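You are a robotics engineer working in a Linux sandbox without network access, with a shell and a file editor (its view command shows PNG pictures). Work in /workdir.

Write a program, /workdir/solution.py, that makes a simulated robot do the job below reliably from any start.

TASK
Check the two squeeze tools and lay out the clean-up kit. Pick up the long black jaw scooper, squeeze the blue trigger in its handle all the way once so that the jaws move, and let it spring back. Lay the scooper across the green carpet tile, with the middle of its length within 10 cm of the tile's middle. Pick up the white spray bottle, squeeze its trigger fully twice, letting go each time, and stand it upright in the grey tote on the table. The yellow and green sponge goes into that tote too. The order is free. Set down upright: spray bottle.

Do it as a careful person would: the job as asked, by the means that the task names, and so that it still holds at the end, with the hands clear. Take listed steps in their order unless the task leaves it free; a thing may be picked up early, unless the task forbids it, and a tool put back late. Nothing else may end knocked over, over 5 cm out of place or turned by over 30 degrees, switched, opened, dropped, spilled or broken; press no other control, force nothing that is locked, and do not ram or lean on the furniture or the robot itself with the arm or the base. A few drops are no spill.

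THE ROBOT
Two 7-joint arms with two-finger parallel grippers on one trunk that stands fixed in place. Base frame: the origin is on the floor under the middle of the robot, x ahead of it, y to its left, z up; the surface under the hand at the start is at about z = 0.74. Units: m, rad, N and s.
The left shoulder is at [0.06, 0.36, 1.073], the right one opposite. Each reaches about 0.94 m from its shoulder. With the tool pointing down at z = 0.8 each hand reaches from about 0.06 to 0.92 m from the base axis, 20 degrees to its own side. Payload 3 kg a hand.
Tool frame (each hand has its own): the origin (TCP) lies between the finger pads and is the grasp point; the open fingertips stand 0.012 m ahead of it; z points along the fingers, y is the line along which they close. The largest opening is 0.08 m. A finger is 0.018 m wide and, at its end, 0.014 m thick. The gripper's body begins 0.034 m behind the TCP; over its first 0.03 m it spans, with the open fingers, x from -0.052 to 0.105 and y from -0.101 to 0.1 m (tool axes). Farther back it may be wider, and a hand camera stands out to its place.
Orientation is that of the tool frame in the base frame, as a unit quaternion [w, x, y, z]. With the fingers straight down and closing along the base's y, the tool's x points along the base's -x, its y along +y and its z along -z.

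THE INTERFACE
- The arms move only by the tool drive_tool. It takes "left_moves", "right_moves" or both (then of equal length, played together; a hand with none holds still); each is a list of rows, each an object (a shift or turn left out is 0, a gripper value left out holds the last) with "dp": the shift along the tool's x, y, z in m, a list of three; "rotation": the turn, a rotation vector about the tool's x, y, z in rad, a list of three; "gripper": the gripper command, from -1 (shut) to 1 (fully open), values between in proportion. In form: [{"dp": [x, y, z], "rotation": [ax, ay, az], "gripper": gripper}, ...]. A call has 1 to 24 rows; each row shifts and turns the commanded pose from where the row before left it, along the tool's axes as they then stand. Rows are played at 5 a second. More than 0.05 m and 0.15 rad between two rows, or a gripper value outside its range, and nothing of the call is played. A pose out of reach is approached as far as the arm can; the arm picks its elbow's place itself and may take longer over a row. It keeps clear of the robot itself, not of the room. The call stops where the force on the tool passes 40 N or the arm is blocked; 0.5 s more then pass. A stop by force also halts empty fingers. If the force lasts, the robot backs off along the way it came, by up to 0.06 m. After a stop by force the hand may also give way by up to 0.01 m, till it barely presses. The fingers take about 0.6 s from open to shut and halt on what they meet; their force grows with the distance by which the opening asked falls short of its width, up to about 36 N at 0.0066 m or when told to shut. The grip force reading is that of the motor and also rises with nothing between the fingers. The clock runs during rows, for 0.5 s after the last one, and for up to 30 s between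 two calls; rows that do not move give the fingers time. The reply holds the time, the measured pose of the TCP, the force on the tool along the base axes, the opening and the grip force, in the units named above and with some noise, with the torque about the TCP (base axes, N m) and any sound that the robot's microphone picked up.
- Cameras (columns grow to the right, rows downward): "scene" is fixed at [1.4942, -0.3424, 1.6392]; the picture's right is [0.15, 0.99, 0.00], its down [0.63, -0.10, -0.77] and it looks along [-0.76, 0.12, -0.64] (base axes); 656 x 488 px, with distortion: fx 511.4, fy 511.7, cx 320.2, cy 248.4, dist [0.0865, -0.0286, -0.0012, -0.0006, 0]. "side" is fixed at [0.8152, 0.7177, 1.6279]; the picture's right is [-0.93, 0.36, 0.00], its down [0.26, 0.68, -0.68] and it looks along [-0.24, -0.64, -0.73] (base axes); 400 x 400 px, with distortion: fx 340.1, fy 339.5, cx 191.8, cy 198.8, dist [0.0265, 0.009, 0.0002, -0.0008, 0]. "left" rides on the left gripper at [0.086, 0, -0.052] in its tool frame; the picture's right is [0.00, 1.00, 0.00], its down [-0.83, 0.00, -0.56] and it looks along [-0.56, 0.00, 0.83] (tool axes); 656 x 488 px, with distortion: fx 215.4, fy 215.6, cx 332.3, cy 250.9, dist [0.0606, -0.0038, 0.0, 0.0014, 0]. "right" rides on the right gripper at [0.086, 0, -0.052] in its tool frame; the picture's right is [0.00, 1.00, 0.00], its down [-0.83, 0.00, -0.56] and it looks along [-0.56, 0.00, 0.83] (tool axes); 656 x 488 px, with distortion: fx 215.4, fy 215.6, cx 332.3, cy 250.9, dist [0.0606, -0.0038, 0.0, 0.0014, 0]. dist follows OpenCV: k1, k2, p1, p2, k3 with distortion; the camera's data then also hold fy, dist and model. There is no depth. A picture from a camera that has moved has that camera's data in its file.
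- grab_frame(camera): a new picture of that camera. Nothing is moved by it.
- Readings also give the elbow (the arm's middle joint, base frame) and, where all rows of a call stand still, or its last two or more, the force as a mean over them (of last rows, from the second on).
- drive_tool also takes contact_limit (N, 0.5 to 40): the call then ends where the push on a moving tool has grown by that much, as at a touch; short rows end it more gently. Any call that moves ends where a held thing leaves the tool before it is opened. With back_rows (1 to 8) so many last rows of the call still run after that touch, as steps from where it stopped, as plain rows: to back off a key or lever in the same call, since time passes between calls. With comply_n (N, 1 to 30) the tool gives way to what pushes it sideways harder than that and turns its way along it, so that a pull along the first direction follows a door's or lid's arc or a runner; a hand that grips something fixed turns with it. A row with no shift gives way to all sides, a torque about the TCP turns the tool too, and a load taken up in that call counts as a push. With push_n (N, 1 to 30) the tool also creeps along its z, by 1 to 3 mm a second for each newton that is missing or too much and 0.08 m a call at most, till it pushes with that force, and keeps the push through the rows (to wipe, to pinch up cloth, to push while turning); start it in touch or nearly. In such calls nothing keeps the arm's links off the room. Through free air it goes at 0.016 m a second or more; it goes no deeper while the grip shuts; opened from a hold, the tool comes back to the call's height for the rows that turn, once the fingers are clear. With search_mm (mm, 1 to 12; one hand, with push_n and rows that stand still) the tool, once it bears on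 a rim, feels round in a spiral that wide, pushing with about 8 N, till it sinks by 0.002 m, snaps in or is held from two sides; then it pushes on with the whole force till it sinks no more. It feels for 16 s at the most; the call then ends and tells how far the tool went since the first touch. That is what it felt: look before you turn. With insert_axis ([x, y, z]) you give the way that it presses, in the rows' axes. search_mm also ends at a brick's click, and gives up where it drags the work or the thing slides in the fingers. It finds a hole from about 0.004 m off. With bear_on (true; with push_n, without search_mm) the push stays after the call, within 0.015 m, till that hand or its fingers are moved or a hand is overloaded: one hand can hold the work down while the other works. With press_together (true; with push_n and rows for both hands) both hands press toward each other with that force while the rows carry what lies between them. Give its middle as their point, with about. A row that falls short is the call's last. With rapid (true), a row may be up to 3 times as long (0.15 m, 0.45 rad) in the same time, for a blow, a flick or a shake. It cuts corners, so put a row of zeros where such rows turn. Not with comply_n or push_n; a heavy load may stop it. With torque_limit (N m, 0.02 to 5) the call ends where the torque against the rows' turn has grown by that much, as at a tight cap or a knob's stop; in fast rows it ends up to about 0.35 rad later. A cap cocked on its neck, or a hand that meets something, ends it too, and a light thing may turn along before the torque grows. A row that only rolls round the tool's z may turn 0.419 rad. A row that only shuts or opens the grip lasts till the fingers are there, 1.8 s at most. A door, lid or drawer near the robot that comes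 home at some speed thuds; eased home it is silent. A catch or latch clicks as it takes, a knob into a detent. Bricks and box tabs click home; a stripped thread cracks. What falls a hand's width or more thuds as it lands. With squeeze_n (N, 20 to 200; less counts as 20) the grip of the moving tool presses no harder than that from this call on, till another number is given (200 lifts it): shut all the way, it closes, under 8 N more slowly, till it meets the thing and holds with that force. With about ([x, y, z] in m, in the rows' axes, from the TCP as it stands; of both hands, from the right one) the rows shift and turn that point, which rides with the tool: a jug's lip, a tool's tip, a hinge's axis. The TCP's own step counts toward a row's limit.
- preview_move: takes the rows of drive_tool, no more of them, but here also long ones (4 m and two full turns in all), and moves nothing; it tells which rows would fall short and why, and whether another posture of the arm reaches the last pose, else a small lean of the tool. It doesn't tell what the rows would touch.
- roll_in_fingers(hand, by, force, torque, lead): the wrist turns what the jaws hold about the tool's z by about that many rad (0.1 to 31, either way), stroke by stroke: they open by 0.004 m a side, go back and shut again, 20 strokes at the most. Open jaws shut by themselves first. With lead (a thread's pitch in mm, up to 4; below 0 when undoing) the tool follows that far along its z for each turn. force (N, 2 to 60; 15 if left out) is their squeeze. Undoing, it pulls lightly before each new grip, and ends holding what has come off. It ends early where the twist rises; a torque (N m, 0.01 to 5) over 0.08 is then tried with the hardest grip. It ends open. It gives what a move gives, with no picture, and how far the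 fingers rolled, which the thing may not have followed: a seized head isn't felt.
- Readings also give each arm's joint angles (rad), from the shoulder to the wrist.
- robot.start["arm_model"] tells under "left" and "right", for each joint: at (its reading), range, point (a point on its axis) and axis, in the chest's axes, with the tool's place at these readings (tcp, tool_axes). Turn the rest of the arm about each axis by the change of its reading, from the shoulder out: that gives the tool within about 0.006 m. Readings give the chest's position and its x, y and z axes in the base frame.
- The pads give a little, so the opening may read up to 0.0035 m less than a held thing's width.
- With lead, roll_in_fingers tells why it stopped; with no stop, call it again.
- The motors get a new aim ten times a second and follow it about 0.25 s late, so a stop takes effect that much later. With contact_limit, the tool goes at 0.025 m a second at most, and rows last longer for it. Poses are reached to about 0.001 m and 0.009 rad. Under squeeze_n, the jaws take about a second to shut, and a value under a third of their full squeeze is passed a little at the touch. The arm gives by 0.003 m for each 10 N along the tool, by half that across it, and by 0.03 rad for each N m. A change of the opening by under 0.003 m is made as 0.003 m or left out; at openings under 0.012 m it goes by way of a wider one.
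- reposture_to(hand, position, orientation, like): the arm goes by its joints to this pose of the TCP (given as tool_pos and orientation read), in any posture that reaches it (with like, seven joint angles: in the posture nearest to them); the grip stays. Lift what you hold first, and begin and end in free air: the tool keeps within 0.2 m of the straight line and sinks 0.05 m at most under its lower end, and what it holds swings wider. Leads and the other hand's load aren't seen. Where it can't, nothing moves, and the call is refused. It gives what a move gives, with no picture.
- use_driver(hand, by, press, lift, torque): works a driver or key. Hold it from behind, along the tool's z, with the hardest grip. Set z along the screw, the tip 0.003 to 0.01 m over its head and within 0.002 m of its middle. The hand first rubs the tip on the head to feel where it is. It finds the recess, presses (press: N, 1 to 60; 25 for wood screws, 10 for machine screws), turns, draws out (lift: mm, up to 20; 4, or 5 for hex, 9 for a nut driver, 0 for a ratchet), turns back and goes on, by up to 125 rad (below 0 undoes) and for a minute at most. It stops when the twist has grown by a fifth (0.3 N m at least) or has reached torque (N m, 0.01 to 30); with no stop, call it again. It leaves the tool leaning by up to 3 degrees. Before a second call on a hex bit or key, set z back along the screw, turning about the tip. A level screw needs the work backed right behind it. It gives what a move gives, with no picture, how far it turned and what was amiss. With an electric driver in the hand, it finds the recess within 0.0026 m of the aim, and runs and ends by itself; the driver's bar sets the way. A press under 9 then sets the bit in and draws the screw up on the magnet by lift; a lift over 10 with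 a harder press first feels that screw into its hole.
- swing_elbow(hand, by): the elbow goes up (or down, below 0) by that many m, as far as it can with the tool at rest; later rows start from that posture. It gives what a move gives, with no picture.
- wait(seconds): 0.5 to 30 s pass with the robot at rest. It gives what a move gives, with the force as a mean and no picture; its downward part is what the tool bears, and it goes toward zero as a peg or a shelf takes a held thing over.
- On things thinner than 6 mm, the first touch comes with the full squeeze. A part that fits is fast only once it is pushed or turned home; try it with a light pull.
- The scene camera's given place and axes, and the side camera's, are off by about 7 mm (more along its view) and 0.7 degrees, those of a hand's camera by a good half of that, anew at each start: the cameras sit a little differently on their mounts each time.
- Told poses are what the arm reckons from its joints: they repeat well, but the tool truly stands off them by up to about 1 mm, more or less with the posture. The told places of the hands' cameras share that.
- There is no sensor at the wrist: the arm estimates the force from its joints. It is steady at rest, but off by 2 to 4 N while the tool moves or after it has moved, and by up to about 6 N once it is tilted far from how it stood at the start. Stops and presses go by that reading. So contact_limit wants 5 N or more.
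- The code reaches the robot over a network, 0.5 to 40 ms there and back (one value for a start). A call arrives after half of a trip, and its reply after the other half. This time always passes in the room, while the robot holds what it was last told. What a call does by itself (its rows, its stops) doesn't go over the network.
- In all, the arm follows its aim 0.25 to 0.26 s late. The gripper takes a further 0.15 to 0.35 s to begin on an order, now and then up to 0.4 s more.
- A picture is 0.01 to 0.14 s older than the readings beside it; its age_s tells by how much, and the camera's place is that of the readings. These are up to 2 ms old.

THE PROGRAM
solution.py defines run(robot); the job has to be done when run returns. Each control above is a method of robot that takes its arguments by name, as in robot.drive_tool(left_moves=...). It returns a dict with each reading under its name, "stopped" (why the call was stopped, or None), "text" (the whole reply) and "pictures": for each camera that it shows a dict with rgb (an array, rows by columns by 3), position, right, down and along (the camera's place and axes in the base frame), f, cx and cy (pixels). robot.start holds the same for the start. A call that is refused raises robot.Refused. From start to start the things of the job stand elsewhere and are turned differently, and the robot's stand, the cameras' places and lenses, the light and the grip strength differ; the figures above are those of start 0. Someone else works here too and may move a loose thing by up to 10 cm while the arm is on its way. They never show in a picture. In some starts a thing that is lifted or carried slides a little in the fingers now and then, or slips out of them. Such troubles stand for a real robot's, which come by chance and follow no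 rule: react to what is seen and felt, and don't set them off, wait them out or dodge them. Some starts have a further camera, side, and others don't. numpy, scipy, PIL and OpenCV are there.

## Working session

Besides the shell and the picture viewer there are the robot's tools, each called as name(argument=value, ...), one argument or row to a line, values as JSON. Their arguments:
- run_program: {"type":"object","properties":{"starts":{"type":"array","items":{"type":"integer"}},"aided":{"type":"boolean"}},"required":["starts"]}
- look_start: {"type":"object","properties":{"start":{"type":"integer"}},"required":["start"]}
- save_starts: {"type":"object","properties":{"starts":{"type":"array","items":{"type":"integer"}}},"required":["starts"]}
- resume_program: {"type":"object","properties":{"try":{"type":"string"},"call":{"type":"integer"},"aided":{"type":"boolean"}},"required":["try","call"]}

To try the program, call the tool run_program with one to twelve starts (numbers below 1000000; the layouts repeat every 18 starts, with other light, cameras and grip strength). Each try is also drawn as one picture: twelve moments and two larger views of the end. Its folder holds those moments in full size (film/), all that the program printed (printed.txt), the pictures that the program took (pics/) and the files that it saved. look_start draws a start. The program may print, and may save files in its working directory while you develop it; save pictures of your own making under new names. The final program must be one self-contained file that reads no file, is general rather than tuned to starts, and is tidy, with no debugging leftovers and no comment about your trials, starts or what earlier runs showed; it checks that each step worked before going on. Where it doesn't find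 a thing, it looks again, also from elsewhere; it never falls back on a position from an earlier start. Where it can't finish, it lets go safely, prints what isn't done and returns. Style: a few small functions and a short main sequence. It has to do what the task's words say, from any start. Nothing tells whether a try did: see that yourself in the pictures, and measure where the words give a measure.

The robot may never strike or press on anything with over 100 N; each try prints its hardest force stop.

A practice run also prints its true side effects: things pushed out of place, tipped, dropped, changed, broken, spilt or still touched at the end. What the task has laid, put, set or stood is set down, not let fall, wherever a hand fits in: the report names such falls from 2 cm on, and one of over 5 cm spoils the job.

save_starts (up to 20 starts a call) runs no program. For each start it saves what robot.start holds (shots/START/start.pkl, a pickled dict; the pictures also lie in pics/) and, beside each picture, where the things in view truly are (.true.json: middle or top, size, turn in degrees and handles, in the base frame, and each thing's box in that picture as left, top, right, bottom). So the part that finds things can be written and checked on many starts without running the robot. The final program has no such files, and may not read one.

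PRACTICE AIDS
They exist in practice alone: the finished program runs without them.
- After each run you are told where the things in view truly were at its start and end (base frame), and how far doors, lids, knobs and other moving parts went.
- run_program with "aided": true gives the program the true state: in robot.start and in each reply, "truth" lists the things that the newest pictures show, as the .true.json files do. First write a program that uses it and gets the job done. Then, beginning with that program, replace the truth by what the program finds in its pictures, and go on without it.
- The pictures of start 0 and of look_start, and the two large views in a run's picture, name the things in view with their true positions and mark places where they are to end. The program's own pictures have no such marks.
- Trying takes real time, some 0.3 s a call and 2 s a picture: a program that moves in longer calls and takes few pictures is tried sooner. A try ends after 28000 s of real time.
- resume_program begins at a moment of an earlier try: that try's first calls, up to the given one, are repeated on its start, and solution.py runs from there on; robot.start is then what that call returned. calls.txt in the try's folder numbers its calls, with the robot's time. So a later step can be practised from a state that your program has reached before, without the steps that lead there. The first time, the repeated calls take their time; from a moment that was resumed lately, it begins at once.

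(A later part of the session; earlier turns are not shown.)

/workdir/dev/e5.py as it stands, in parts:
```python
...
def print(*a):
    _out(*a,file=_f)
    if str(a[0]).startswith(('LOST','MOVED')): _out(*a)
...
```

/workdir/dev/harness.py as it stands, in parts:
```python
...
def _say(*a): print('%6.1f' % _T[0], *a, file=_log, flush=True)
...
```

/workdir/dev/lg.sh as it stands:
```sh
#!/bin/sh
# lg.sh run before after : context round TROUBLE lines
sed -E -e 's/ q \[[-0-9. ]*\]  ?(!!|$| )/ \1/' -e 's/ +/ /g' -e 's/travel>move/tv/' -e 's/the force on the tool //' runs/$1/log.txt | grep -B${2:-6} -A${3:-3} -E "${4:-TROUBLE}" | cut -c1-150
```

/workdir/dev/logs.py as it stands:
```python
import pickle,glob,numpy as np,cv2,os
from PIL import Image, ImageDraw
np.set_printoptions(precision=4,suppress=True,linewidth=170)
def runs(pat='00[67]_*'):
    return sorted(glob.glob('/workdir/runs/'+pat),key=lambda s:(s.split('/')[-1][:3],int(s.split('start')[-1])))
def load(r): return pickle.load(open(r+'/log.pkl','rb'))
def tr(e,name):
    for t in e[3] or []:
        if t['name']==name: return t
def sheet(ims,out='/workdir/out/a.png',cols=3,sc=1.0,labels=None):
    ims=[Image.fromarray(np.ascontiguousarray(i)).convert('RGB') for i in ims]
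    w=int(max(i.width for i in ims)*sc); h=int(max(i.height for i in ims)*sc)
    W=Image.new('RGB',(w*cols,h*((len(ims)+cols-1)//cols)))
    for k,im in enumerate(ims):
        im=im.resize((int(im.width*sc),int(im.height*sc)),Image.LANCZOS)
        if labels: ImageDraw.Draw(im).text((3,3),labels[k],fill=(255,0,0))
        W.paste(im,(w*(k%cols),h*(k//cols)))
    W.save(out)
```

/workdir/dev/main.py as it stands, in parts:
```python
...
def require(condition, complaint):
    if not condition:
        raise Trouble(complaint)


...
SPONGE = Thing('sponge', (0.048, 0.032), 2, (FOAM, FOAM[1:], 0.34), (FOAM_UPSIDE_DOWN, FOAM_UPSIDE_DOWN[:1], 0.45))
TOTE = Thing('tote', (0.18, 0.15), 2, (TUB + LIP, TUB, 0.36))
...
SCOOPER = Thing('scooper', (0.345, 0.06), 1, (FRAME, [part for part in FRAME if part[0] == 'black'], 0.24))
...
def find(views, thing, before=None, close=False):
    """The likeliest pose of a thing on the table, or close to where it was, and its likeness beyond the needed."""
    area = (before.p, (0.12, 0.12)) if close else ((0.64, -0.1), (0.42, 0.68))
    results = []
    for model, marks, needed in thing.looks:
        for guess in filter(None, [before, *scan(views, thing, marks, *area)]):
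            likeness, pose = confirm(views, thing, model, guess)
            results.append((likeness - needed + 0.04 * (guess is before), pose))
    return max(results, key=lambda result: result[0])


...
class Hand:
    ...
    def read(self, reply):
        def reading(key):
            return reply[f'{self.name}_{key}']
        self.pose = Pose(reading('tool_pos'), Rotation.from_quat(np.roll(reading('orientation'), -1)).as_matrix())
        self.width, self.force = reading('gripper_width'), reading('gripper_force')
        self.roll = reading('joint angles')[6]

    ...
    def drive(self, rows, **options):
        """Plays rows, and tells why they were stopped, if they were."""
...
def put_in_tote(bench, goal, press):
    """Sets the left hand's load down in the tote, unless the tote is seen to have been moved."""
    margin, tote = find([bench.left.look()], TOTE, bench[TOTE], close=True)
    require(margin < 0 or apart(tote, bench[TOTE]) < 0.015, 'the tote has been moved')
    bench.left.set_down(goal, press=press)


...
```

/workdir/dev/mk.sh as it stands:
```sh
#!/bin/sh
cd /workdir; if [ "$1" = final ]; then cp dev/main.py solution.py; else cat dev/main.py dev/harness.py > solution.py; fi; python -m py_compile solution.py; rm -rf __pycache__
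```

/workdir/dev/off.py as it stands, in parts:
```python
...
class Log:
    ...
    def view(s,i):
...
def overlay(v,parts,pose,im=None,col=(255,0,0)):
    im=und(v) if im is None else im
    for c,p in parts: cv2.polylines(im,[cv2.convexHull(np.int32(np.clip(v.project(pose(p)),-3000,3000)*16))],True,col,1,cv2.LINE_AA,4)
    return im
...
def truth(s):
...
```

```bash
cd /workdir/dev && python - <<'E'
s=open('main.py').read()
s=s.replace("results.append((likeness - needed + 0.04 * (guess is before), pose))","results.append((likeness - needed + 0.06 * close + 0.04 * (guess is before), pose))")
open('main.py','w').write(s)
E
./mk.sh
```

```text
(no output)
```

run_program(
  starts=[3,6],
)

```text
start 3: the program ran to its end; ended at 267 s after 139 calls; force stops 0; side effects: none; picture: runs/011_start3/film.png
truly, at the start (base frame, m): sponge middle [0.417, 0.336, 0.756]; grey tote middle [0.848, 0.159, 0.83], turned 170.0 degrees; jaw scooper middle [0.635, -0.393, 0.782], turned 2.0 degrees; scooper trigger middle [0.636, -0.414, 0.784], slid to -0.0 (shut 0.0, open 0.034); carpet tile middle [0.47, -0.4, 0.742], turned -90.0 degrees; spray bottle middle [0.336, 0.032, 0.875], turned 25.0 degrees; spray bottle trigger middle [0.302, 0.017, 0.965], turned to -0.0 degrees (shut 0.0, open 20.0); rack box top [0.848, 0.159, 0.744], turned 170.0 degrees
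truly, at the end (base frame, m): sponge middle [0.819, 0.16, 0.76]; grey tote middle [0.848, 0.159, 0.83], turned 170.0 degrees; jaw scooper middle [0.464, -0.36, 0.782], turned 0.0 degrees; scooper trigger middle [0.464, -0.381, 0.784], slid to -0.0 (shut 0.0, open 0.034); carpet tile middle [0.47, -0.4, 0.742], turned -90.0 degrees; spray bottle middle [0.73, 0.132, 0.879], turned -100.0 degrees; spray bottle trigger middle [0.736, 0.168, 0.969], turned to -0.0 degrees (shut 0.0, open 20.0); rack box top [0.848, 0.159, 0.744], turned 170.0 degrees; bottle cap middle [0.578, 0.73, 0.955], turned -82.0 degrees; front scooper jaw middle [0.465, -0.708, 0.864], turned to -0.0 degrees (shut 0.0, open 42.0); crumpled paper towel middle [0.408, 0.674, 0.787], its own corners [[0.354, 0.733, 0.741], [0.384, 0.608, 0.74], [0.501, 0.64, 0.766], [0.457, 0.743, 0.759]], 29% lying open; drink bottle middle [0.578, 0.73, 0.85], turned -82.0 degrees
truly, parts that move: scooper trigger slides from 0 (shut) to 34 (open) mm: -0 at the start, -0 to 34 on the way, -0 at the end; spray bottle trigger turns from 0 (shut) to 20 (open) degrees: -0 at the start, -0 to 20 on the way, -0 at the end; front scooper jaw turns from 0 (shut) to 42 (open) degrees: -0 at the start, -0 to 42 on the way, -0 at the end; motor switch turns from -25 (shut) to 25 (open) degrees: -25 at the start, -25 to -25 on the way, -25 at the end; back scooper jaw turns from 0 (shut) to 42 (open) degrees: -0 at the start, -0 to 42 on the way, -0 at the end
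Done: the sponge lies in the tote
Done: the spray bottle has been squeezed twice and stands in the tote
Done: the scooper has been squeezed once and lies across the tile

start 6: the program ran to its end; ended at 292 s after 153 calls; force stops 0; side effects: none; picture: runs/011_start6/film.png
truly, at the start (base frame, m): sponge middle [0.42, 0.297, 0.756]; grey tote middle [0.741, 0.186, 0.83], turned 2.0 degrees; jaw scooper middle [0.685, -0.343, 0.782], turned 2.0 degrees; scooper trigger middle [0.686, -0.364, 0.784], slid to -0.0 (shut 0.0, open 0.034); carpet tile middle [0.52, -0.35, 0.742], turned -90.0 degrees; spray bottle middle [0.48, 0.087, 0.875], turned -31.0 degrees; spray bottle trigger middle [0.448, 0.106, 0.965], turned to -0.0 degrees (shut 0.0, open 20.0); rack box top [0.741, 0.186, 0.744], turned 2.0 degrees
truly, at the end (base frame, m): sponge middle [0.763, 0.177, 0.76]; grey tote middle [0.741, 0.186, 0.83], turned 2.0 degrees; jaw scooper middle [0.515, -0.321, 0.782], turned 0.0 degrees; scooper trigger middle [0.515, -0.342, 0.784], slid to -0.0 (shut 0.0, open 0.034); carpet tile middle [0.52, -0.35, 0.742], turned -90.0 degrees; spray bottle middle [0.653, 0.139, 0.879], turned -88.0 degrees; spray bottle trigger middle [0.652, 0.176, 0.969], turned to -0.0 degrees (shut 0.0, open 20.0); rack box top [0.741, 0.186, 0.744], turned 2.0 degrees; front scooper jaw middle [0.514, -0.668, 0.864], turned to -0.0 degrees (shut 0.0, open 42.0); bottle cap middle [0.628, 0.78, 0.955], turned -82.0 degrees; crumpled paper towel middle [0.458, 0.723, 0.787], its own corners [[0.404, 0.783, 0.741], [0.434, 0.658, 0.74], [0.551, 0.69, 0.766], [0.507, 0.793, 0.759]], 29% lying open
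truly, parts that move: scooper trigger slides from 0 (shut) to 34 (open) mm: -0 at the start, -0 to 34 on the way, -0 at the end; spray bottle trigger turns from 0 (shut) to 20 (open) degrees: -0 at the start, -0 to 20 on the way, -0 at the end; front scooper jaw turns from 0 (shut) to 42 (open) degrees: -0 at the start, -0 to 42 on the way, -0 at the end; kitchen scale tare button slides from 0 (shut) to 2 (open) mm: -0 at the start, -0 to -0 on the way, -0 at the end; back scooper jaw turns from 0 (shut) to 42 (open) degrees: -0 at the start, -0 to 42 on the way, -0 at the end
Done: the sponge lies in the tote
Done: the spray bottle has been squeezed twice and stands in the tote
Done: the scooper has been squeezed once and lies across the tile
```

```bash
cd /workdir && dev/lg.sh 011_start3 0 0 '.' | cut -c1-140
```

```text
 1.8 #1 l survey>withdraw>withdraw>grip [0.496 0.154 1.204] w0.0800 g0 F [0 0 0] 
 4.8 #2 l survey>withdraw>withdraw [0.42 0.55 1.201] w0.0800 g0 F [1 0 0] 
 6.6 #3 r survey>withdraw>withdraw>grip [ 0.461 -0.297 1.155] w0.0800 g0 F [-2 1 -1] 
 8.3 #4 r survey>withdraw>withdraw [ 0.42 -0.55 1.2 ] w0.0800 g0 F [ 0 1 -2] 
 10.3 #5 r survey>look_from>tv [ 0.525 -0.299 1.208] w0.0800 g0 F [-2 2 1] 
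 10.3 #6 pic 0 right survey>look_from>look
 10.3 fit xyz d [ 0.35 1.81 -1.164] rot [0. 0. 0.] q0.52
 12.5 #7 r survey>look_from>tv [ 0.643 -0.059 1.234] w0.0800 g0 F [0 1 0] 
 12.5 #8 pic 1 right survey>look_from>look
 15.6 #9 r survey>look_from>tv [ 0.487 -0.55 1.227] w0.0800 g0 F [-1 1 -1] 
 15.6 #10 pic 2 right survey>look_from>look
 17.4 #11 r survey>withdraw>grip [ 0.487 -0.55 1.227] w0.0800 g0 F [ 0 1 -1] 
 18.5 #12 r survey>withdraw [ 0.42 -0.55 1.2 ] w0.0800 g0 F [-2 2 1] 
 21.5 #13 l survey>look_from>tv [0.686 0.129 1.247] w0.0800 g0 F [1 2 0] 
 21.5 #14 pic 3 left survey>look_from>look
 21.5 fit xyz d [ 2.922 -1.022 -0.03 ] rot [0. 0. 0.] q0.42
 24.1 #15 l survey>look_from>tv [0.48 0.002 1.217] w0.0800 g0 F [0 1 1] 
 24.1 #16 pic 4 left survey>look_from>look
 27.4 #17 l survey>look_from>tv [0.479 0.419 1.218] w0.0800 g0 F [2 1 1] 
 27.4 #18 pic 5 left survey>look_from>look
 29.9 #19 l survey>withdraw>grip [0.478 0.42 1.218] w0.0800 g0 F [2 1 1] 
 32.0 #20 l survey>withdraw [0.421 0.549 1.2 ] w0.0800 g0 F [1 1 2] 
 32.0 find tote [0.849 0.158] 170 margin 0.11 q 0.47 other 0.24
 32.0 find tile [ 0.472 -0.395] 90 margin 0.36 q 0.61 other 0.35
 32.0 find scooper [ 0.636 -0.429] 91 margin 0.22 q 0.46 other 0.14
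 32.0 find sponge [0.419 0.332] 148 margin 0.19 q 0.53 other 0.26
 32.0 find spray bottle [0.34 0.032] 24 margin 0.22 q 0.52 other 0.28
 32.0 find fallen bottle [ 0.537 -0.507] -83 margin -0.14 q 0.16 other 0.15
 40.5 #21 l do_sponge>approach>tv [0.42 0.333 1.091] w0.0800 g0 F [ 1 0 -1] 
 42.0 #22 l do_sponge>approach>tv [0.419 0.332 1.06 ] w0.0800 g0 F [2 0 1] 
 42.0 #23 pic 6 left do_sponge>approach>look
 42.0 find sponge [0.415 0.333] 146 moved 0.004 margin 0.08 q 0.32 other 0.13
 53.1 #24 l do_sponge>take>take>move [0.416 0.334 0.799] w0.0800 g0 F [2 0 2] 
 55.0 #25 l do_sponge>take>take>move [0.415 0.333 0.763] w0.0800 g0 F [1 1 2] 
 57.1 #26 l do_sponge>take>take>grip [0.415 0.333 0.764] w0.0496 g5 F [1 0 2] 
 59.4 #27 l do_sponge>carry>move [0.415 0.334 1.07 ] w0.0496 g5 F [1 1 1] 
 62.9 #28 l do_sponge>carry>move [0.815 0.166 1.069] w0.0496 g5 F [1 0 1] 
 62.9 #29 pic 7 left do_sponge>put_in_tote>look
 62.9 find tote [0.846 0.163] 169 moved 0.006 margin -0.02 q 0.25 other 0.23
 74.3 #30 l do_sponge>put_in_tote>set_down>carry>move [0.82 0.163 0.805] w0.0496 g5 F [1 1 1] 
 76.2 #31 l do_sponge>put_in_tote>set_down [0.82 0.163 0.773] w0.0496 g4 F [1 0 0] 
 78.5 #32 l do_sponge>put_in_tote>set_down>grip [0.82 0.163 0.773] w0.0796 g0 F [1 0 0] 
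 80.8 #33 l do_sponge>approach>tv [0.818 0.164 1.061] w0.0796 g0 F [0 0 1] 
 81.5 #34 l do_sponge>approach>tv [0.818 0.164 1.063] w0.0796 g0 F [1 0 0] 
 82.2 #35 l do_sponge>approach>tv [0.817 0.164 1.062] w0.0796 g0 F [1 1 1] 
 82.2 #36 pic 8 left do_sponge>approach>look
 82.2 find sponge [0.815 0.158] 79 moved 0.007 margin 0.34 q 0.58 other 0.29
 83.2 #37 l do_bottle>fetch_bottle>approach>tv [0.816 0.165 1.068] w0.0796 g0 F [1 1 2] 
 86.6 #38 l do_bottle>fetch_bottle>approach>tv [0.339 0.033 1.108] w0.0796 g0 F [2 0 1] 
 86.6 #39 pic 9 left do_bottle>fetch_bottle>approach>look
 86.6 find spray bottle [0.337 0.035] 26 moved 0.004 margin 0.29 q 0.50 other 0.15
 90.5 #40 l do_bottle>fetch_bottle>take>take>move [0.338 0.036 1.03 ] w0.0796 g0 F [0 1 2] 
 92.4 #41 l do_bottle>fetch_bottle>take>take>move [0.337 0.035 0.994] w0.0796 g0 F [0 2 1] 
 95.0 #42 l do_bottle>fetch_bottle>take>take>grip [0.337 0.034 0.994] w0.0240 g30 F [1 1 1] 
 96.3 #43 l do_bottle>fetch_bottle>carry>move [0.337 0.036 1.039] w0.0240 g30 F [ 0 1 -7] 
 98.6 #44 l do_bottle>fetch_bottle>carry>move [ 0.42 -0.16 1.038] w0.0240 g30 F [ 1 1 -7] 
 103.1 #45 l do_bottle>fetch_bottle>carry>move [ 0.42 -0.16 1.038] w0.0240 g30 F [ 1 1 -6] 
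 107.0 #46 r do_bottle>check_bottle>tv [ 0.436 -0.38 1.091] w0.0800 g0 F [-2 0 0] 
 107.7 #47 r do_bottle>check_bottle>tv [ 0.436 -0.38 1.078] w0.0800 g0 F [-1 0 -1] 
 109.6 #48 r do_bottle>check_bottle>inspect_bottle>move [ 0.437 -0.281 0.998] w0.0800 g0 F [ 0 1 -1] 
 109.6 #49 pic 10 right do_bottle>check_bottle>inspect_bottle>look
 109.6 fit xzY d [ 0.409 0. -1.039] rot [0. 0.1 0. ] q0.31
 112.0 #50 r do_bottle>check_bottle>move [ 0.435 -0.159 0.998] w0.0800 g0 F [ 0 -1 -1] 
 114.1 #51 r do_bottle>check_bottle>squeeze>grip [ 0.435 -0.16 0.998] w0.0640 g0 F [ 0 -1 -1] 
 115.2 #52 r do_bottle>check_bottle>squeeze>grip [ 0.434 -0.16 0.998] w0.0619 g6 F [ 3 1 -1] 
 116.8 #53 r do_bottle>check_bottle>squeeze>grip [ 0.43 -0.16 0.998] w0.0529 g30 F [ 4 1 -2] click
 118.6 #54 r do_bottle>check_bottle>squeeze>grip [ 0.43 -0.16 0.998] w0.0529 g30 F [ 4 1 -2] 
 120.7 #55 r do_bottle>check_bottle>squeeze>grip [ 0.429 -0.159 0.999] w0.0800 g0 F [ 1 2 -1] 
 121.6 #56 r do_bottle>check_bottle>squeeze>move [ 0.436 -0.16 0.997] w0.0800 g0 F [-1 2 -2] 
 122.7 #57 r do_bottle>check_bottle>inspect_bottle>move [ 0.436 -0.28 0.998] w0.0800 g0 F [0 2 0] 
 122.7 #58 pic 11 right do_bottle>check_bottle>inspect_bottle>look
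 122.7 fit xzY d [1.798 0. 0.132] rot [-0. -0. 0.] q0.30
 124.9 #59 r do_bottle>check_bottle>move [ 0.435 -0.16 1. ] w0.0800 g0 F [-2 0 -2] 
 127.0 #60 r do_bottle>check_bottle>squeeze>grip [ 0.435 -0.159 1. ] w0.0640 g0 F [ 1 -1 0] 
 128.1 #61 r do_bottle>check_bottle>squeeze>grip [ 0.433 -0.16 1. ] w0.0619 g6 F [6 1 0] 
 129.8 #62 r do_bottle>check_bottle>squeeze>grip [ 0.429 -0.16 0.999] w0.0532 g30 F [ 4 2 -3] click
 131.5 #63 r do_bottle>check_bottle>squeeze>grip [ 0.429 -0.16 0.999] w0.0532 g30 F [ 4 2 -3] 
 134.4 #64 r do_bottle>check_bottle>squeeze>grip [ 0.43 -0.159 0.999] w0.0800 g0 F [ 1 1 -1] 
 135.2 #65 r do_bottle>check_bottle>squeeze>move [ 0.433 -0.16 1. ] w0.0800 g0 F [0 2 0] 
 136.3 #66 r do_bottle>check_bottle>inspect_bottle>move [ 0.436 -0.28 0.999] w0.0800 g0 F [ 0 2 -2] 
 136.3 #67 pic 12 right do_bottle>check_bottle>inspect_bottle>look
 136.3 fit xzY d [ 2.797 0. -0.242] rot [-0. -0.3 0. ] q0.30
 138.2 #68 r do_bottle>check_bottle>move [ 0.437 -0.381 1.078] w0.0800 g0 F [-1 0 -1] 
 138.9 #69 r do_bottle>check_bottle>tv [ 0.437 -0.381 1.089] w0.0800 g0 F [-1 0 -2] 
 142.8 #70 r do_bottle>check_bottle>tv [ 0.421 -0.55 1.2 ] w0.0800 g0 F [-1 3 1] 
 144.7 #71 l do_bottle>carry>move [ 0.42 -0.16 1.204] w0.0240 g30 F [ 0 2 -6] 
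 148.2 #72 l do_bottle>carry>move [0.732 0.129 1.205] w0.0240 g30 F [ 0 0 -5] 
 148.2 #73 pic 13 left do_bottle>put_in_tote>look
 148.2 find tote [0.849 0.161] 170 moved 0.003 margin 0.11 q 0.38 other 0.23
 156.0 #74 l do_bottle>put_in_tote>set_down>carry>move [0.729 0.129 1.027] w0.0240 g30 F [ 1 1 -5] 
 158.2 #75 l do_bottle>put_in_tote>set_down [0.731 0.131 0.998] w0.0240 g30 F [ 1 2 -3] !! changed by as much as was 
 159.2 #76 l do_bottle>put_in_tote>set_down [0.731 0.131 0.998] w0.0240 g30 F [ 1 0 -3] !! changed by as much as was 
 161.6 #77 l do_bottle>put_in_tote>set_down>grip [0.73 0.131 0.998] w0.0800 g0 F [0 1 2] 
 162.7 #78 l do_bottle>approach>tv [0.73 0.13 1.09] w0.0800 g0 F [2 2 1] 
 163.7 #79 l do_bottle>approach>tv [0.73 0.131 1.113] w0.0800 g0 F [0 1 1] 
 163.7 #80 pic 14 left do_bottle>approach>look
 163.7 find spray bottle [0.73 0.133] -100 moved 0.002 margin 0.28 q 0.48 other 0.24
 165.6 #81 r do_scooper>approach>tv [ 0.636 -0.467 1.091] w0.0800 g0 F [-1 1 -1] 
 166.5 #82 r do_scooper>approach>tv [ 0.636 -0.467 1.009] w0.0800 g0 F [-3 1 0] 
 166.5 #83 pic 15 right do_scooper>approach>look
 166.5 find scooper [ 0.638 -0.43 ] 92 moved 0.003 margin 0.10 q 0.24 other 0.09
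 170.1 #84 r do_scooper>grip [ 0.636 -0.467 1.009] w0.0400 g0 F [-2 1 -1] 
 178.0 #85 r do_scooper>take>take>move [ 0.64 -0.493 0.827] w0.0400 g0 F [-1 0 -1] 
 180.0 #86 r do_scooper>take>take>move [ 0.64 -0.491 0.791] w0.0400 g0 F [-1 1 2] 
 182.1 #87 r do_scooper>take>take>grip [ 0.64 -0.492 0.791] w0.0099 g30 F [-1 -2 2] 
 184.2 #88 r do_scooper>carry>move [ 0.64 -0.492 0.9 ] w0.0099 g30 F [-1 0 -6] 
 186.1 #89 r do_scooper>carry>move [ 0.49 -0.462 0.901] w0.0099 g30 F [ 0 1 -4] 
 189.1 #90 l do_scooper>check_scooper>find_handle>tv [ 0.518 -0.101 1.092] w0.0800 g0 F [1 2 3] 
 190.0 #91 l do_scooper>check_scooper>find_handle>tv [ 0.519 -0.099 1.067] w0.0800 g0 F [1 1 0] 
 190.0 #92 pic 16 left do_scooper>check_scooper>find_handle>look
 190.0 fit xyzYZ d [-0.818 0.109 -0.768] rot [-0. 1.3 -0.1] q0.36
 191.4 #93 l do_scooper>check_scooper>find_handle>move [ 0.518 -0.11 0.959] w0.0800 g0 F [2 2 1] 
 191.4 #94 pic 17 left do_scooper>check_scooper>find_handle>look
 191.4 fit xyzYZ d [ 0.71 -0.566 -0.769] rot [ 0. -0.1 -0.2] q0.36
 192.9 #95 l do_scooper>check_scooper>move [ 0.489 -0.107 0.92 ] w0.0800 g0 F [2 1 1] 
 194.2 #96 l do_scooper>check_scooper>move [ 0.488 -0.111 0.885] w0.0800 g0 F [1 1 1] 
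 195.5 #97 l do_scooper>check_scooper>move [ 0.488 -0.098 0.884] w0.0800 g0 F [ 2 -7 3] 
 197.0 #98 l do_scooper>check_scooper>move [ 0.489 -0.091 0.864] w0.0800 g1 F [ 1 -10 4] 
 199.1 #99 l do_scooper>check_scooper>squeeze>grip [ 0.489 -0.091 0.864] w0.0738 g5 F [ 1 -10 4] 
 200.2 #100 l do_scooper>check_scooper>squeeze>grip [ 0.489 -0.089 0.864] w0.0685 g8 F [-1 -8 3] 
 201.9 #101 l do_scooper>check_scooper>squeeze>grip [ 0.489 -0.086 0.864] w0.0631 g10 F [ 0 -8 3] 
 203.7 #102 l do_scooper>check_scooper>squeeze>grip [ 0.489 -0.08 0.863] w0.0488 g29 F [ 0 -6 4] 
 205.4 #103 l do_scooper>check_scooper>squeeze>grip [ 0.489 -0.08 0.863] w0.0488 g30 F [ 0 -6 4] 
 208.8 #104 l do_scooper>check_scooper>squeeze>grip [ 0.488 -0.087 0.866] w0.0800 g2 F [ 1 -11 5] 
 209.7 #105 l do_scooper>check_scooper>squeeze>move [ 0.489 -0.086 0.862] w0.0800 g1 F [ 1 -12 4] 
 211.0 #106 l do_scooper>check_scooper>move [ 0.489 -0.093 0.881] w0.0800 g0 F [ 1 -9 3] 
 212.1 #107 l do_scooper>check_scooper>move [ 0.489 -0.105 0.887] w0.0796 g0 F [2 2 2] 
 213.8 #108 l do_scooper>check_scooper>move [ 0.488 -0.108 0.919] w0.0796 g0 F [2 1 1] 
 215.1 #109 l do_scooper>look_from>tv [ 0.489 -0.107 1.091] w0.0796 g0 F [1 1 1] 
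 218.2 #110 l do_scooper>look_from>tv [ 0.471 -0.117 1.2 ] w0.0796 g0 F [2 0 0] 
 218.2 #111 pic 18 left do_scooper>look_from>look
 218.2 find tile [ 0.465 -0.403] 90 moved 0.010 margin 0.31 q 0.46 other 0.29
 219.3 #112 r do_scooper>carry>move [ 0.466 -0.464 0.871] w0.0099 g30 F [-2 1 -8] 
 221.8 #113 r do_scooper>set_down>carry>move [ 0.465 -0.464 0.821] w0.0099 g30 F [-4 0 -4] 
 224.0 #114 r do_scooper>set_down [ 0.466 -0.464 0.791] w0.0099 g30 F [-3 1 -2] !! changed by as much as was 
 224.9 #115 r do_scooper>set_down [ 0.465 -0.464 0.791] w0.0099 g30 F [-3 2 -4] !! changed by as much as was 
 227.1 #116 r do_scooper>set_down>grip [ 0.465 -0.464 0.791] w0.0399 g0 F [-3 2 0] 
 228.8 #117 l do_scooper>survey>withdraw>withdraw>grip [ 0.471 -0.117 1.2 ] w0.0796 g0 F [2 0 1] 
 233.1 #118 l do_scooper>survey>withdraw>withdraw [0.421 0.55 1.201] w0.0796 g0 F [2 0 2] 
 235.2 #119 r do_scooper>survey>withdraw>withdraw>grip [ 0.465 -0.464 0.791] w0.0699 g0 F [0 0 0] 
 236.5 #120 r do_scooper>survey>withdraw>withdraw [ 0.465 -0.458 0.861] w0.0699 g0 F [-1 1 -1] 
 238.2 #121 r do_scooper>survey>withdraw>withdraw [ 0.464 -0.458 1.09 ] w0.0699 g0 F [-1 2 -1] 
 240.3 #122 r do_scooper>survey>withdraw>withdraw>grip [ 0.464 -0.458 1.09 ] w0.0800 g0 F [-3 2 -1] 
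 241.6 #123 r do_scooper>survey>withdraw>withdraw [ 0.421 -0.55 1.2 ] w0.0800 g0 F [-2 2 -2] 
 243.9 #124 r do_scooper>survey>look_from>tv [ 0.549 -0.249 1.209] w0.0800 g0 F [-3 2 -2] 
 243.9 #125 pic 19 right do_scooper>survey>look_from>look
 246.5 #126 r do_scooper>survey>look_from>tv [ 0.635 -0.073 1.227] w0.0800 g0 F [-1 0 0] 
 246.5 #127 pic 20 right do_scooper>survey>look_from>look
 250.2 #128 r do_scooper>survey>look_from>tv [ 0.515 -0.499 1.225] w0.0800 g0 F [-1 -1 0] 
 250.2 #129 pic 21 right do_scooper>survey>look_from>look
 252.7 #130 r do_scooper>survey>withdraw>grip [ 0.514 -0.501 1.225] w0.0800 g0 F [-4 2 1] 
 253.8 #131 r do_scooper>survey>withdraw [ 0.42 -0.549 1.2 ] w0.0800 g0 F [-2 2 1] 
 257.4 #132 l do_scooper>survey>look_from>tv [0.71 0.181 1.247] w0.0796 g0 F [0 0 2] 
 257.4 #133 pic 22 left do_scooper>survey>look_from>look
 259.9 #134 l do_scooper>survey>look_from>tv [0.505 0.05 1.219] w0.0796 g0 F [1 1 1] 
 259.9 #135 pic 23 left do_scooper>survey>look_from>look
 263.2 #136 l do_scooper>survey>look_from>tv [0.503 0.468 1.22 ] w0.0796 g0 F [1 1 1] 
 263.2 #137 pic 24 left do_scooper>survey>look_from>look
 265.8 #138 l do_scooper>survey>withdraw>grip [0.503 0.469 1.22 ] w0.0796 g0 F [-1 1 2] 
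 267.0 #139 l do_scooper>survey>withdraw [0.42 0.55 1.199] w0.0796 g0 F [0 2 2] 
 267.0 find tote [0.85 0.157] 169 moved 0.001 margin 0.15 q 0.47 other 0.24
 267.0 find tile [ 0.472 -0.395] 90 moved 0.010 margin 0.36 q 0.57 other 0.29
 267.0 find scooper [ 0.466 -0.398] 90 moved 0.005 margin 0.15 q 0.35 other 0.10
 267.0 find sponge [0.824 0.157] 78 moved 0.009 margin 0.02 q 0.32 other 0.16
 267.0 find spray bottle [0.732 0.129] -102 moved 0.004 margin 0.32 q 0.58 other 0.20
 267.0 find fallen bottle [ 0.549 -0.496] -10 margin -0.12 q 0.18 other 0.17
 267.0 END cpu 16.965097915
```

View /workdir/runs/011_start3/film.png

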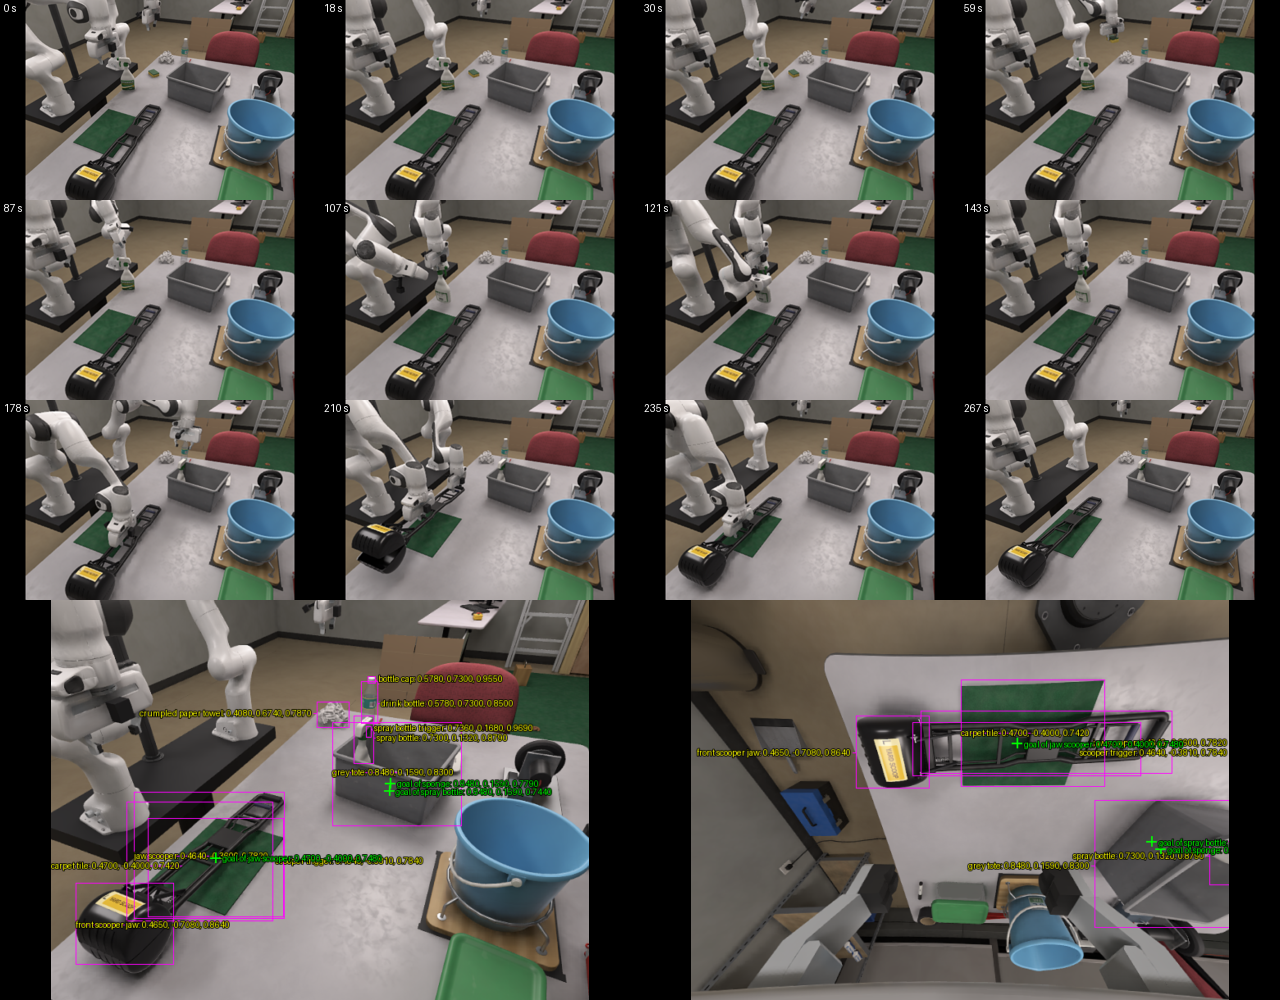

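```bash
cd /workdir/dev && cat > t_v2.py <<'E'
from off import *
a=Log('011_start3'); t=truth(3); ims=[]
for i,T in ((6,SPONGE),(15,SCOOPER),(7,TOTE)):
    v=a.view(i); g,p=find([v],T,t[T],close=True); print(g)
    ims.append(overlay(v,T.looks[0][0],p))
row2=[]
for i,c in ((6,'green'),(15,'black'),(7,'grey')): row2.append(np.uint8(np.dstack([a.view(i).maps[c]*a.view(i).valid]*3)*255))
cv2.imwrite('/workdir/out/a.png',np.vstack([np.hstack(ims),np.hstack(row2)])[...,::-1])
E
python t_v2.py
```

```text
0.08043647
0.08520742
-0.019374248
```

View /workdir/out/a.png

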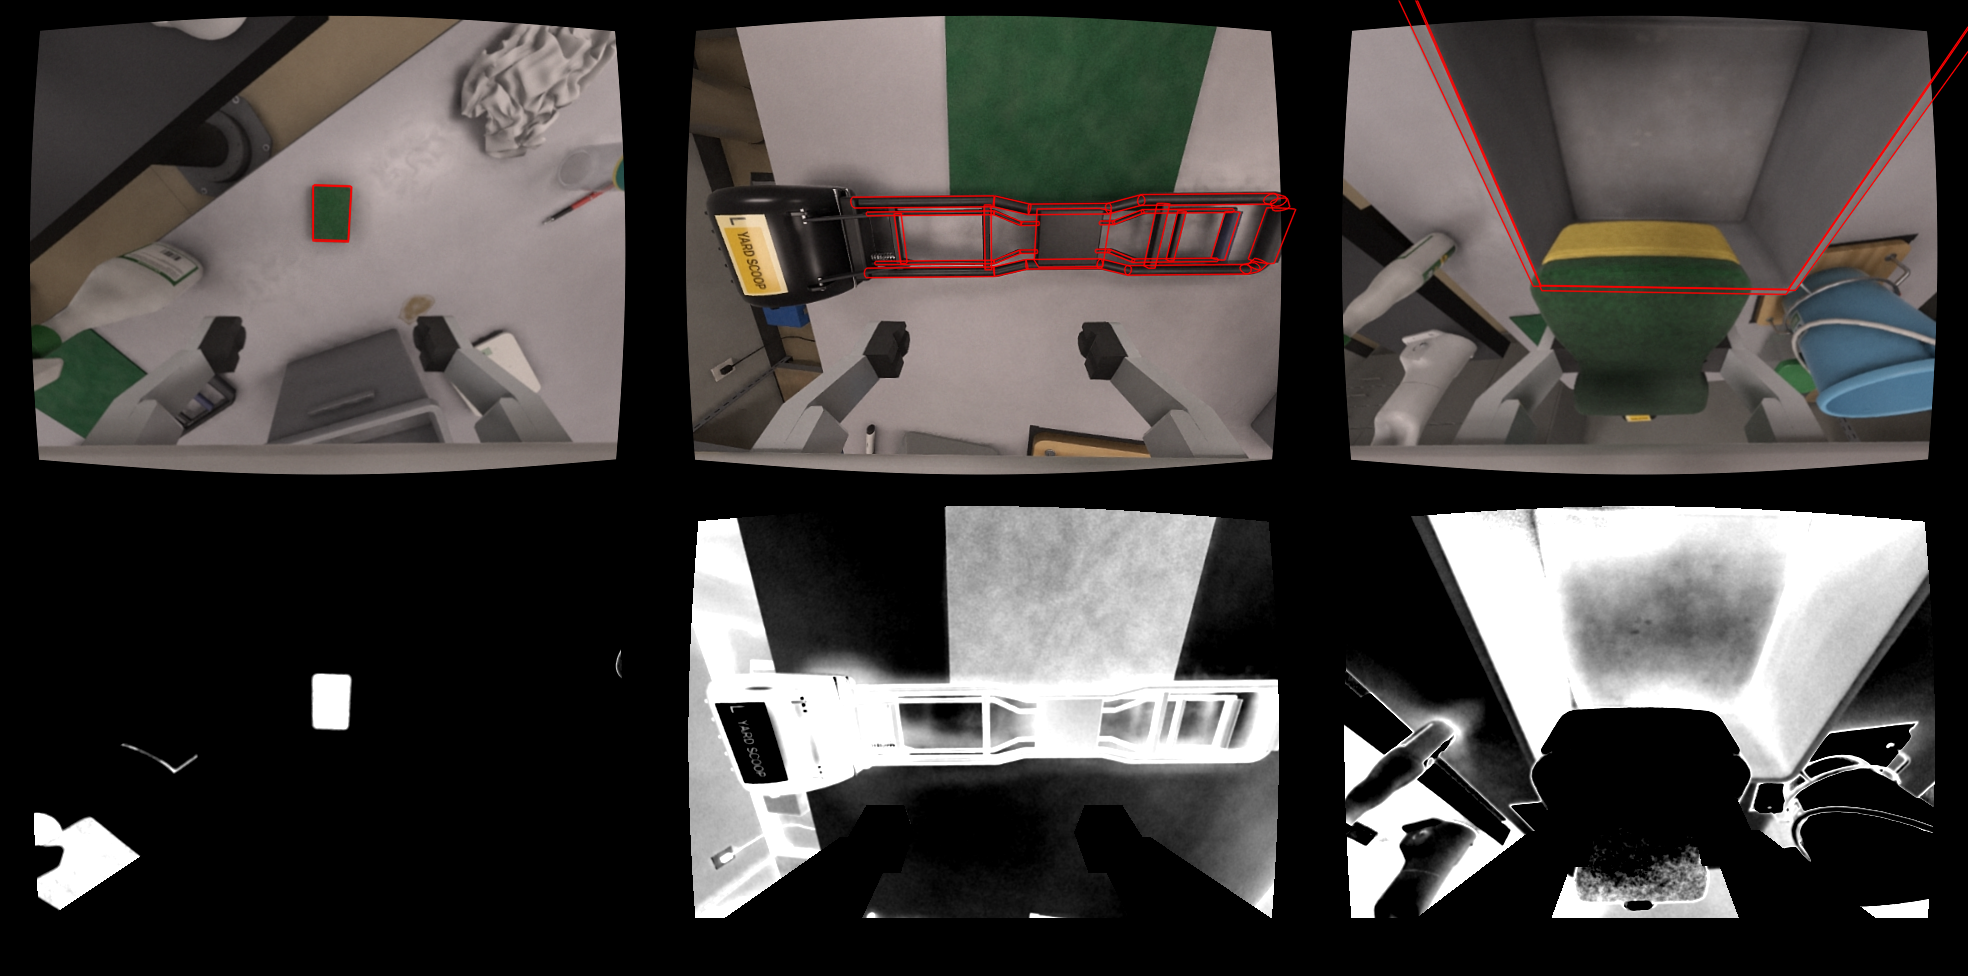

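```bash
cd /workdir && dev/lg.sh 011_start6 0 0 'find|fit|!!|TROUBLE' | grep -v '^--' | cut -c1-120; cat dev/logs.py | head -30; ls runs/006_start3; python - <<'E'
import pickle
L=pickle.load(open('/workdir/runs/006_start3/log.pkl','rb'))
for i,e in enumerate(L): print(i,e[0],e[1],e[4])
E
```

```text
 10.8 fit xyz d [-7.518 4.043 5.701] rot [0. 0. 0.] q0.51
 23.7 fit xyz d [-1.708 -1.685 2.014] rot [0. 0. 0.] q0.50
 31.1 find tote [0.742 0.186] -178 margin 0.11 q 0.47 other 0.31
 31.1 find tile [ 0.524 -0.351] 90 margin 0.30 q 0.55 other 0.34
 31.1 find scooper [ 0.691 -0.384] 92 margin 0.27 q 0.51 other 0.15
 31.1 find sponge [0.418 0.295] 3 margin 0.20 q 0.54 other 0.29
 31.1 find spray bottle [0.482 0.087] -29 margin 0.18 q 0.48 other 0.20
 31.1 find fallen bottle [0.423 0.276] 178 margin -0.12 q 0.18 other 0.18
 40.5 find spray bottle [0.482 0.087] -31 moved 0.001 margin 0.24 q 0.46 other 0.14
 61.2 #30 l do_sponge>set_down [ 0.42 -0.14 0.994] w0.0239 g35 F [ 1 2 -5] !! changed by as much as was 
 62.2 #31 l do_sponge>set_down [ 0.42 -0.14 0.994] w0.0239 g35 F [ 0 2 -4] !! changed by as much as was 
 72.5 find sponge [0.421 0.297] 2 moved 0.003 margin 0.22 q 0.47 other 0.23
 93.0 find tote [0.741 0.188] -178 moved 0.002 margin -0.03 q 0.23 other 0.20
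 112.4 find sponge [0.763 0.177] 91 moved 0.001 margin 0.28 q 0.52 other 0.26
 116.9 find spray bottle [ 0.42 -0.139] 180 moved 0.001 margin 0.31 q 0.51 other 0.13
 134.5 fit xzY d [ 4.858 0. -1.199] rot [ 0. -0.7 -0. ] q0.25
 147.9 fit xzY d [ 0.873 0. -1.505] rot [-0. 0.1 -0. ] q0.27
 160.3 fit xzY d [-0.742 0. -1.616] rot [-0. 0.5 -0. ] q0.28
 172.4 find tote [0.742 0.186] -179 moved 0.000 margin 0.03 q 0.29 other 0.26
 182.4 #89 l do_bottle>put_in_tote>set_down [0.654 0.136 0.997] w0.0239 g35 F [ 1 1 -3] !! changed by as much as was 
 183.4 #90 l do_bottle>put_in_tote>set_down [0.654 0.136 0.997] w0.0239 g35 F [ 0 1 -4] !! changed by as much as was 
 187.9 find spray bottle [0.653 0.138] -88 moved 0.002 margin 0.32 q 0.53 other 0.13
 191.2 find scooper [ 0.688 -0.385] 92 moved 0.004 margin 0.31 q 0.46 other 0.12
 215.5 #104 l do_scooper>check_scooper>find_handle>tv [ 0.479 -0.098 1.089] w0.0796 g0 F [1 2 2] 
 216.2 #105 l do_scooper>check_scooper>find_handle>tv [ 0.479 -0.099 1.065] w0.0796 g0 F [-1 2 3] 
 216.2 #106 pic 17 left do_scooper>check_scooper>find_handle>look
 216.2 fit xyzYZ d [ 0.169 0.015 -2.171] rot [-0. 1.2 -0.4] q0.45
 217.4 #107 l do_scooper>check_scooper>find_handle>move [ 0.479 -0.107 0.953] w0.0796 g0 F [-2 0 1] 
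 217.4 #108 pic 18 left do_scooper>check_scooper>find_handle>look
 217.4 fit xyzYZ d [ 0.01 -0.161 4.008] rot [ 0. -0.8 0.1] q0.42
 243.8 find tile [ 0.515 -0.35 ] 90 moved 0.009 margin 0.26 q 0.41 other 0.29
 249.9 #128 r do_scooper>set_down [ 0.516 -0.424 0.791] w0.0099 g35 F [-1 -1 -2] !! changed by as much as was 
 250.9 #129 r do_scooper>set_down [ 0.516 -0.424 0.791] w0.0099 g34 F [ 0 -1 -3] !! changed by as much as was 
 291.8 find tote [0.742 0.188] -177 moved 0.001 margin 0.17 q 0.49 other 0.27
 291.8 find tile [ 0.522 -0.351] 90 moved 0.007 margin 0.30 q 0.52 other 0.32
 291.8 find scooper [ 0.518 -0.365] 90 moved 0.004 margin 0.18 q 0.38 other 0.10
 291.8 find sponge [0.763 0.177] 91 moved 0.001 margin 0.23 q 0.53 other 0.38
 291.8 find spray bottle [0.653 0.139] -88 moved 0.001 margin 0.32 q 0.58 other 0.24
 291.8 find fallen bottle [ 0.528 -0.225] -99 margin -0.17 q 0.13 other 0.13
import pickle,glob,numpy as np,cv2,os
from PIL import Image, ImageDraw
np.set_printoptions(precision=4,suppress=True,linewidth=170)
def runs(pat='00[67]_*'):
    return sorted(glob.glob('/workdir/runs/'+pat),key=lambda s:(s.split('/')[-1][:3],int(s.split('start')[-1])))
def load(r): return pickle.load(open(r+'/log.pkl','rb'))
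def tr(e,name):
    for t in e[3] or []:
        if t['name']==name: return t
def sheet(ims,out='/workdir/out/a.png',cols=3,sc=1.0,labels=None):
    ims=[Image.fromarray(np.ascontiguousarray(i)).convert('RGB') for i in ims]
    w=int(max(i.width for i in ims)*sc); h=int(max(i.height for i in ims)*sc)
    W=Image.new('RGB',(w*cols,h*((len(ims)+cols-1)//cols)))
    for k,im in enumerate(ims):
        im=im.resize((int(im.width*sc),int(im.height*sc)),Image.LANCZOS)
        if labels: ImageDraw.Draw(im).text((3,3),labels[k],fill=(255,0,0))
        W.paste(im,(w*(k%cols),h*(k//cols)))
    W.save(out)
calls.txt
film
film.png
log.pkl
pics
printed.txt
solution.py
0 survey left [0.5603 0.1497 1.2702]
1 survey right [ 0.5603 -0.4201  1.2701]
2 survey2 left [0.4501 0.3312 1.2492]
3 survey2 right [ 0.4499 -0.1496  1.2496]
4 bottle left [0.3351 0.0327 1.1087]
5 bottle2 left [0.3374 0.0322 1.0409]
6 bottle3 left [0.3374 0.0325 0.9954]
7 bottle_held0 left [0.3374 0.0326 0.9954]
8 bottle_held left [0.3368 0.0325 1.0554]
9 parked left [ 0.4197 -0.2     1.1151]
10 sponge left [0.4169 0.3359 0.97  ]
11 sponge2 left [0.416  0.3366 0.8402]
12 sponge_held0 left [0.4182 0.3356 0.7617]
13 sponge_held left [0.4151 0.3363 0.9801]
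14 sponge_held2 left [0.8327 0.16   0.9795]
15 sponge_in left [0.8322 0.1615 0.9738]
16 tote left [0.5994 0.1193 1.2494]
17 bottle left [ 0.4217 -0.1891  1.1125]
18 bottle2 left [ 0.4191 -0.1954  1.0413]
19 bottle3 left [ 0.4198 -0.1939  0.9958]
20 bottle_held0 left [ 0.4203 -0.1935  0.9959]
21 bottle_held left [ 0.4202 -0.1933  1.0551]
22 station left [ 0.4202 -0.1499  1.0569]
23 side right [ 0.4347 -0.27    1.0142]
24 squeezed right [ 0.4268 -0.1495  1.0137]
25 squeezed right [ 0.4293 -0.1502  1.0134]
26 high left [ 0.4197 -0.1498  1.195 ]
27 lost left [ 0.5104 -0.0473  1.1956]
28 lost right [ 0.45   -0.4496  1.1499]
29 lost scene [ 0.5104 -0.0473  1.1956]
```

```bash
cd /workdir/dev && sed -i "s/apart(tote, bench\[TOTE\]) < 0.015/apart(tote, bench[TOTE]) < 0.025/" main.py && cat > inject.py <<'E'


# ---- development: let go of the bottle once in the high carry, to practise the recovery
_carry = Hand.carry; _dropped = []
def carry(self, goal, step=0.025, **o):
    if self.name == 'left' and step == 0.03 and goal.p[2] > 1.15 and not _dropped:
        _dropped.append(1)
        f = FRACTIONS[int(abs(self.robot.start['left_tool_pos'][1]) * 10000) % len(FRACTIONS)]
        rows = self.rows(goal, step); k = max(1, int(len(rows) * f))
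        rows = rows[:k] + [dict(r, gripper=0.0) for r in rows[k:k + 3]] + [{'gripper': 0.0}] * 2
        _say('INJECT drop at', f); self.drive(rows); self.drive([{'gripper': -1}] * 4)
        require(False, 'injected drop')
    _carry(self, goal, step, **o)
Hand.carry = carry
FRACTIONS = (0.02, 0.15, 0.3, 0.1, 0.2)
STEPS = STEPS[1:2]
E
cat main.py harness.py inject.py > ../solution.py
```

```text
(no output)
```

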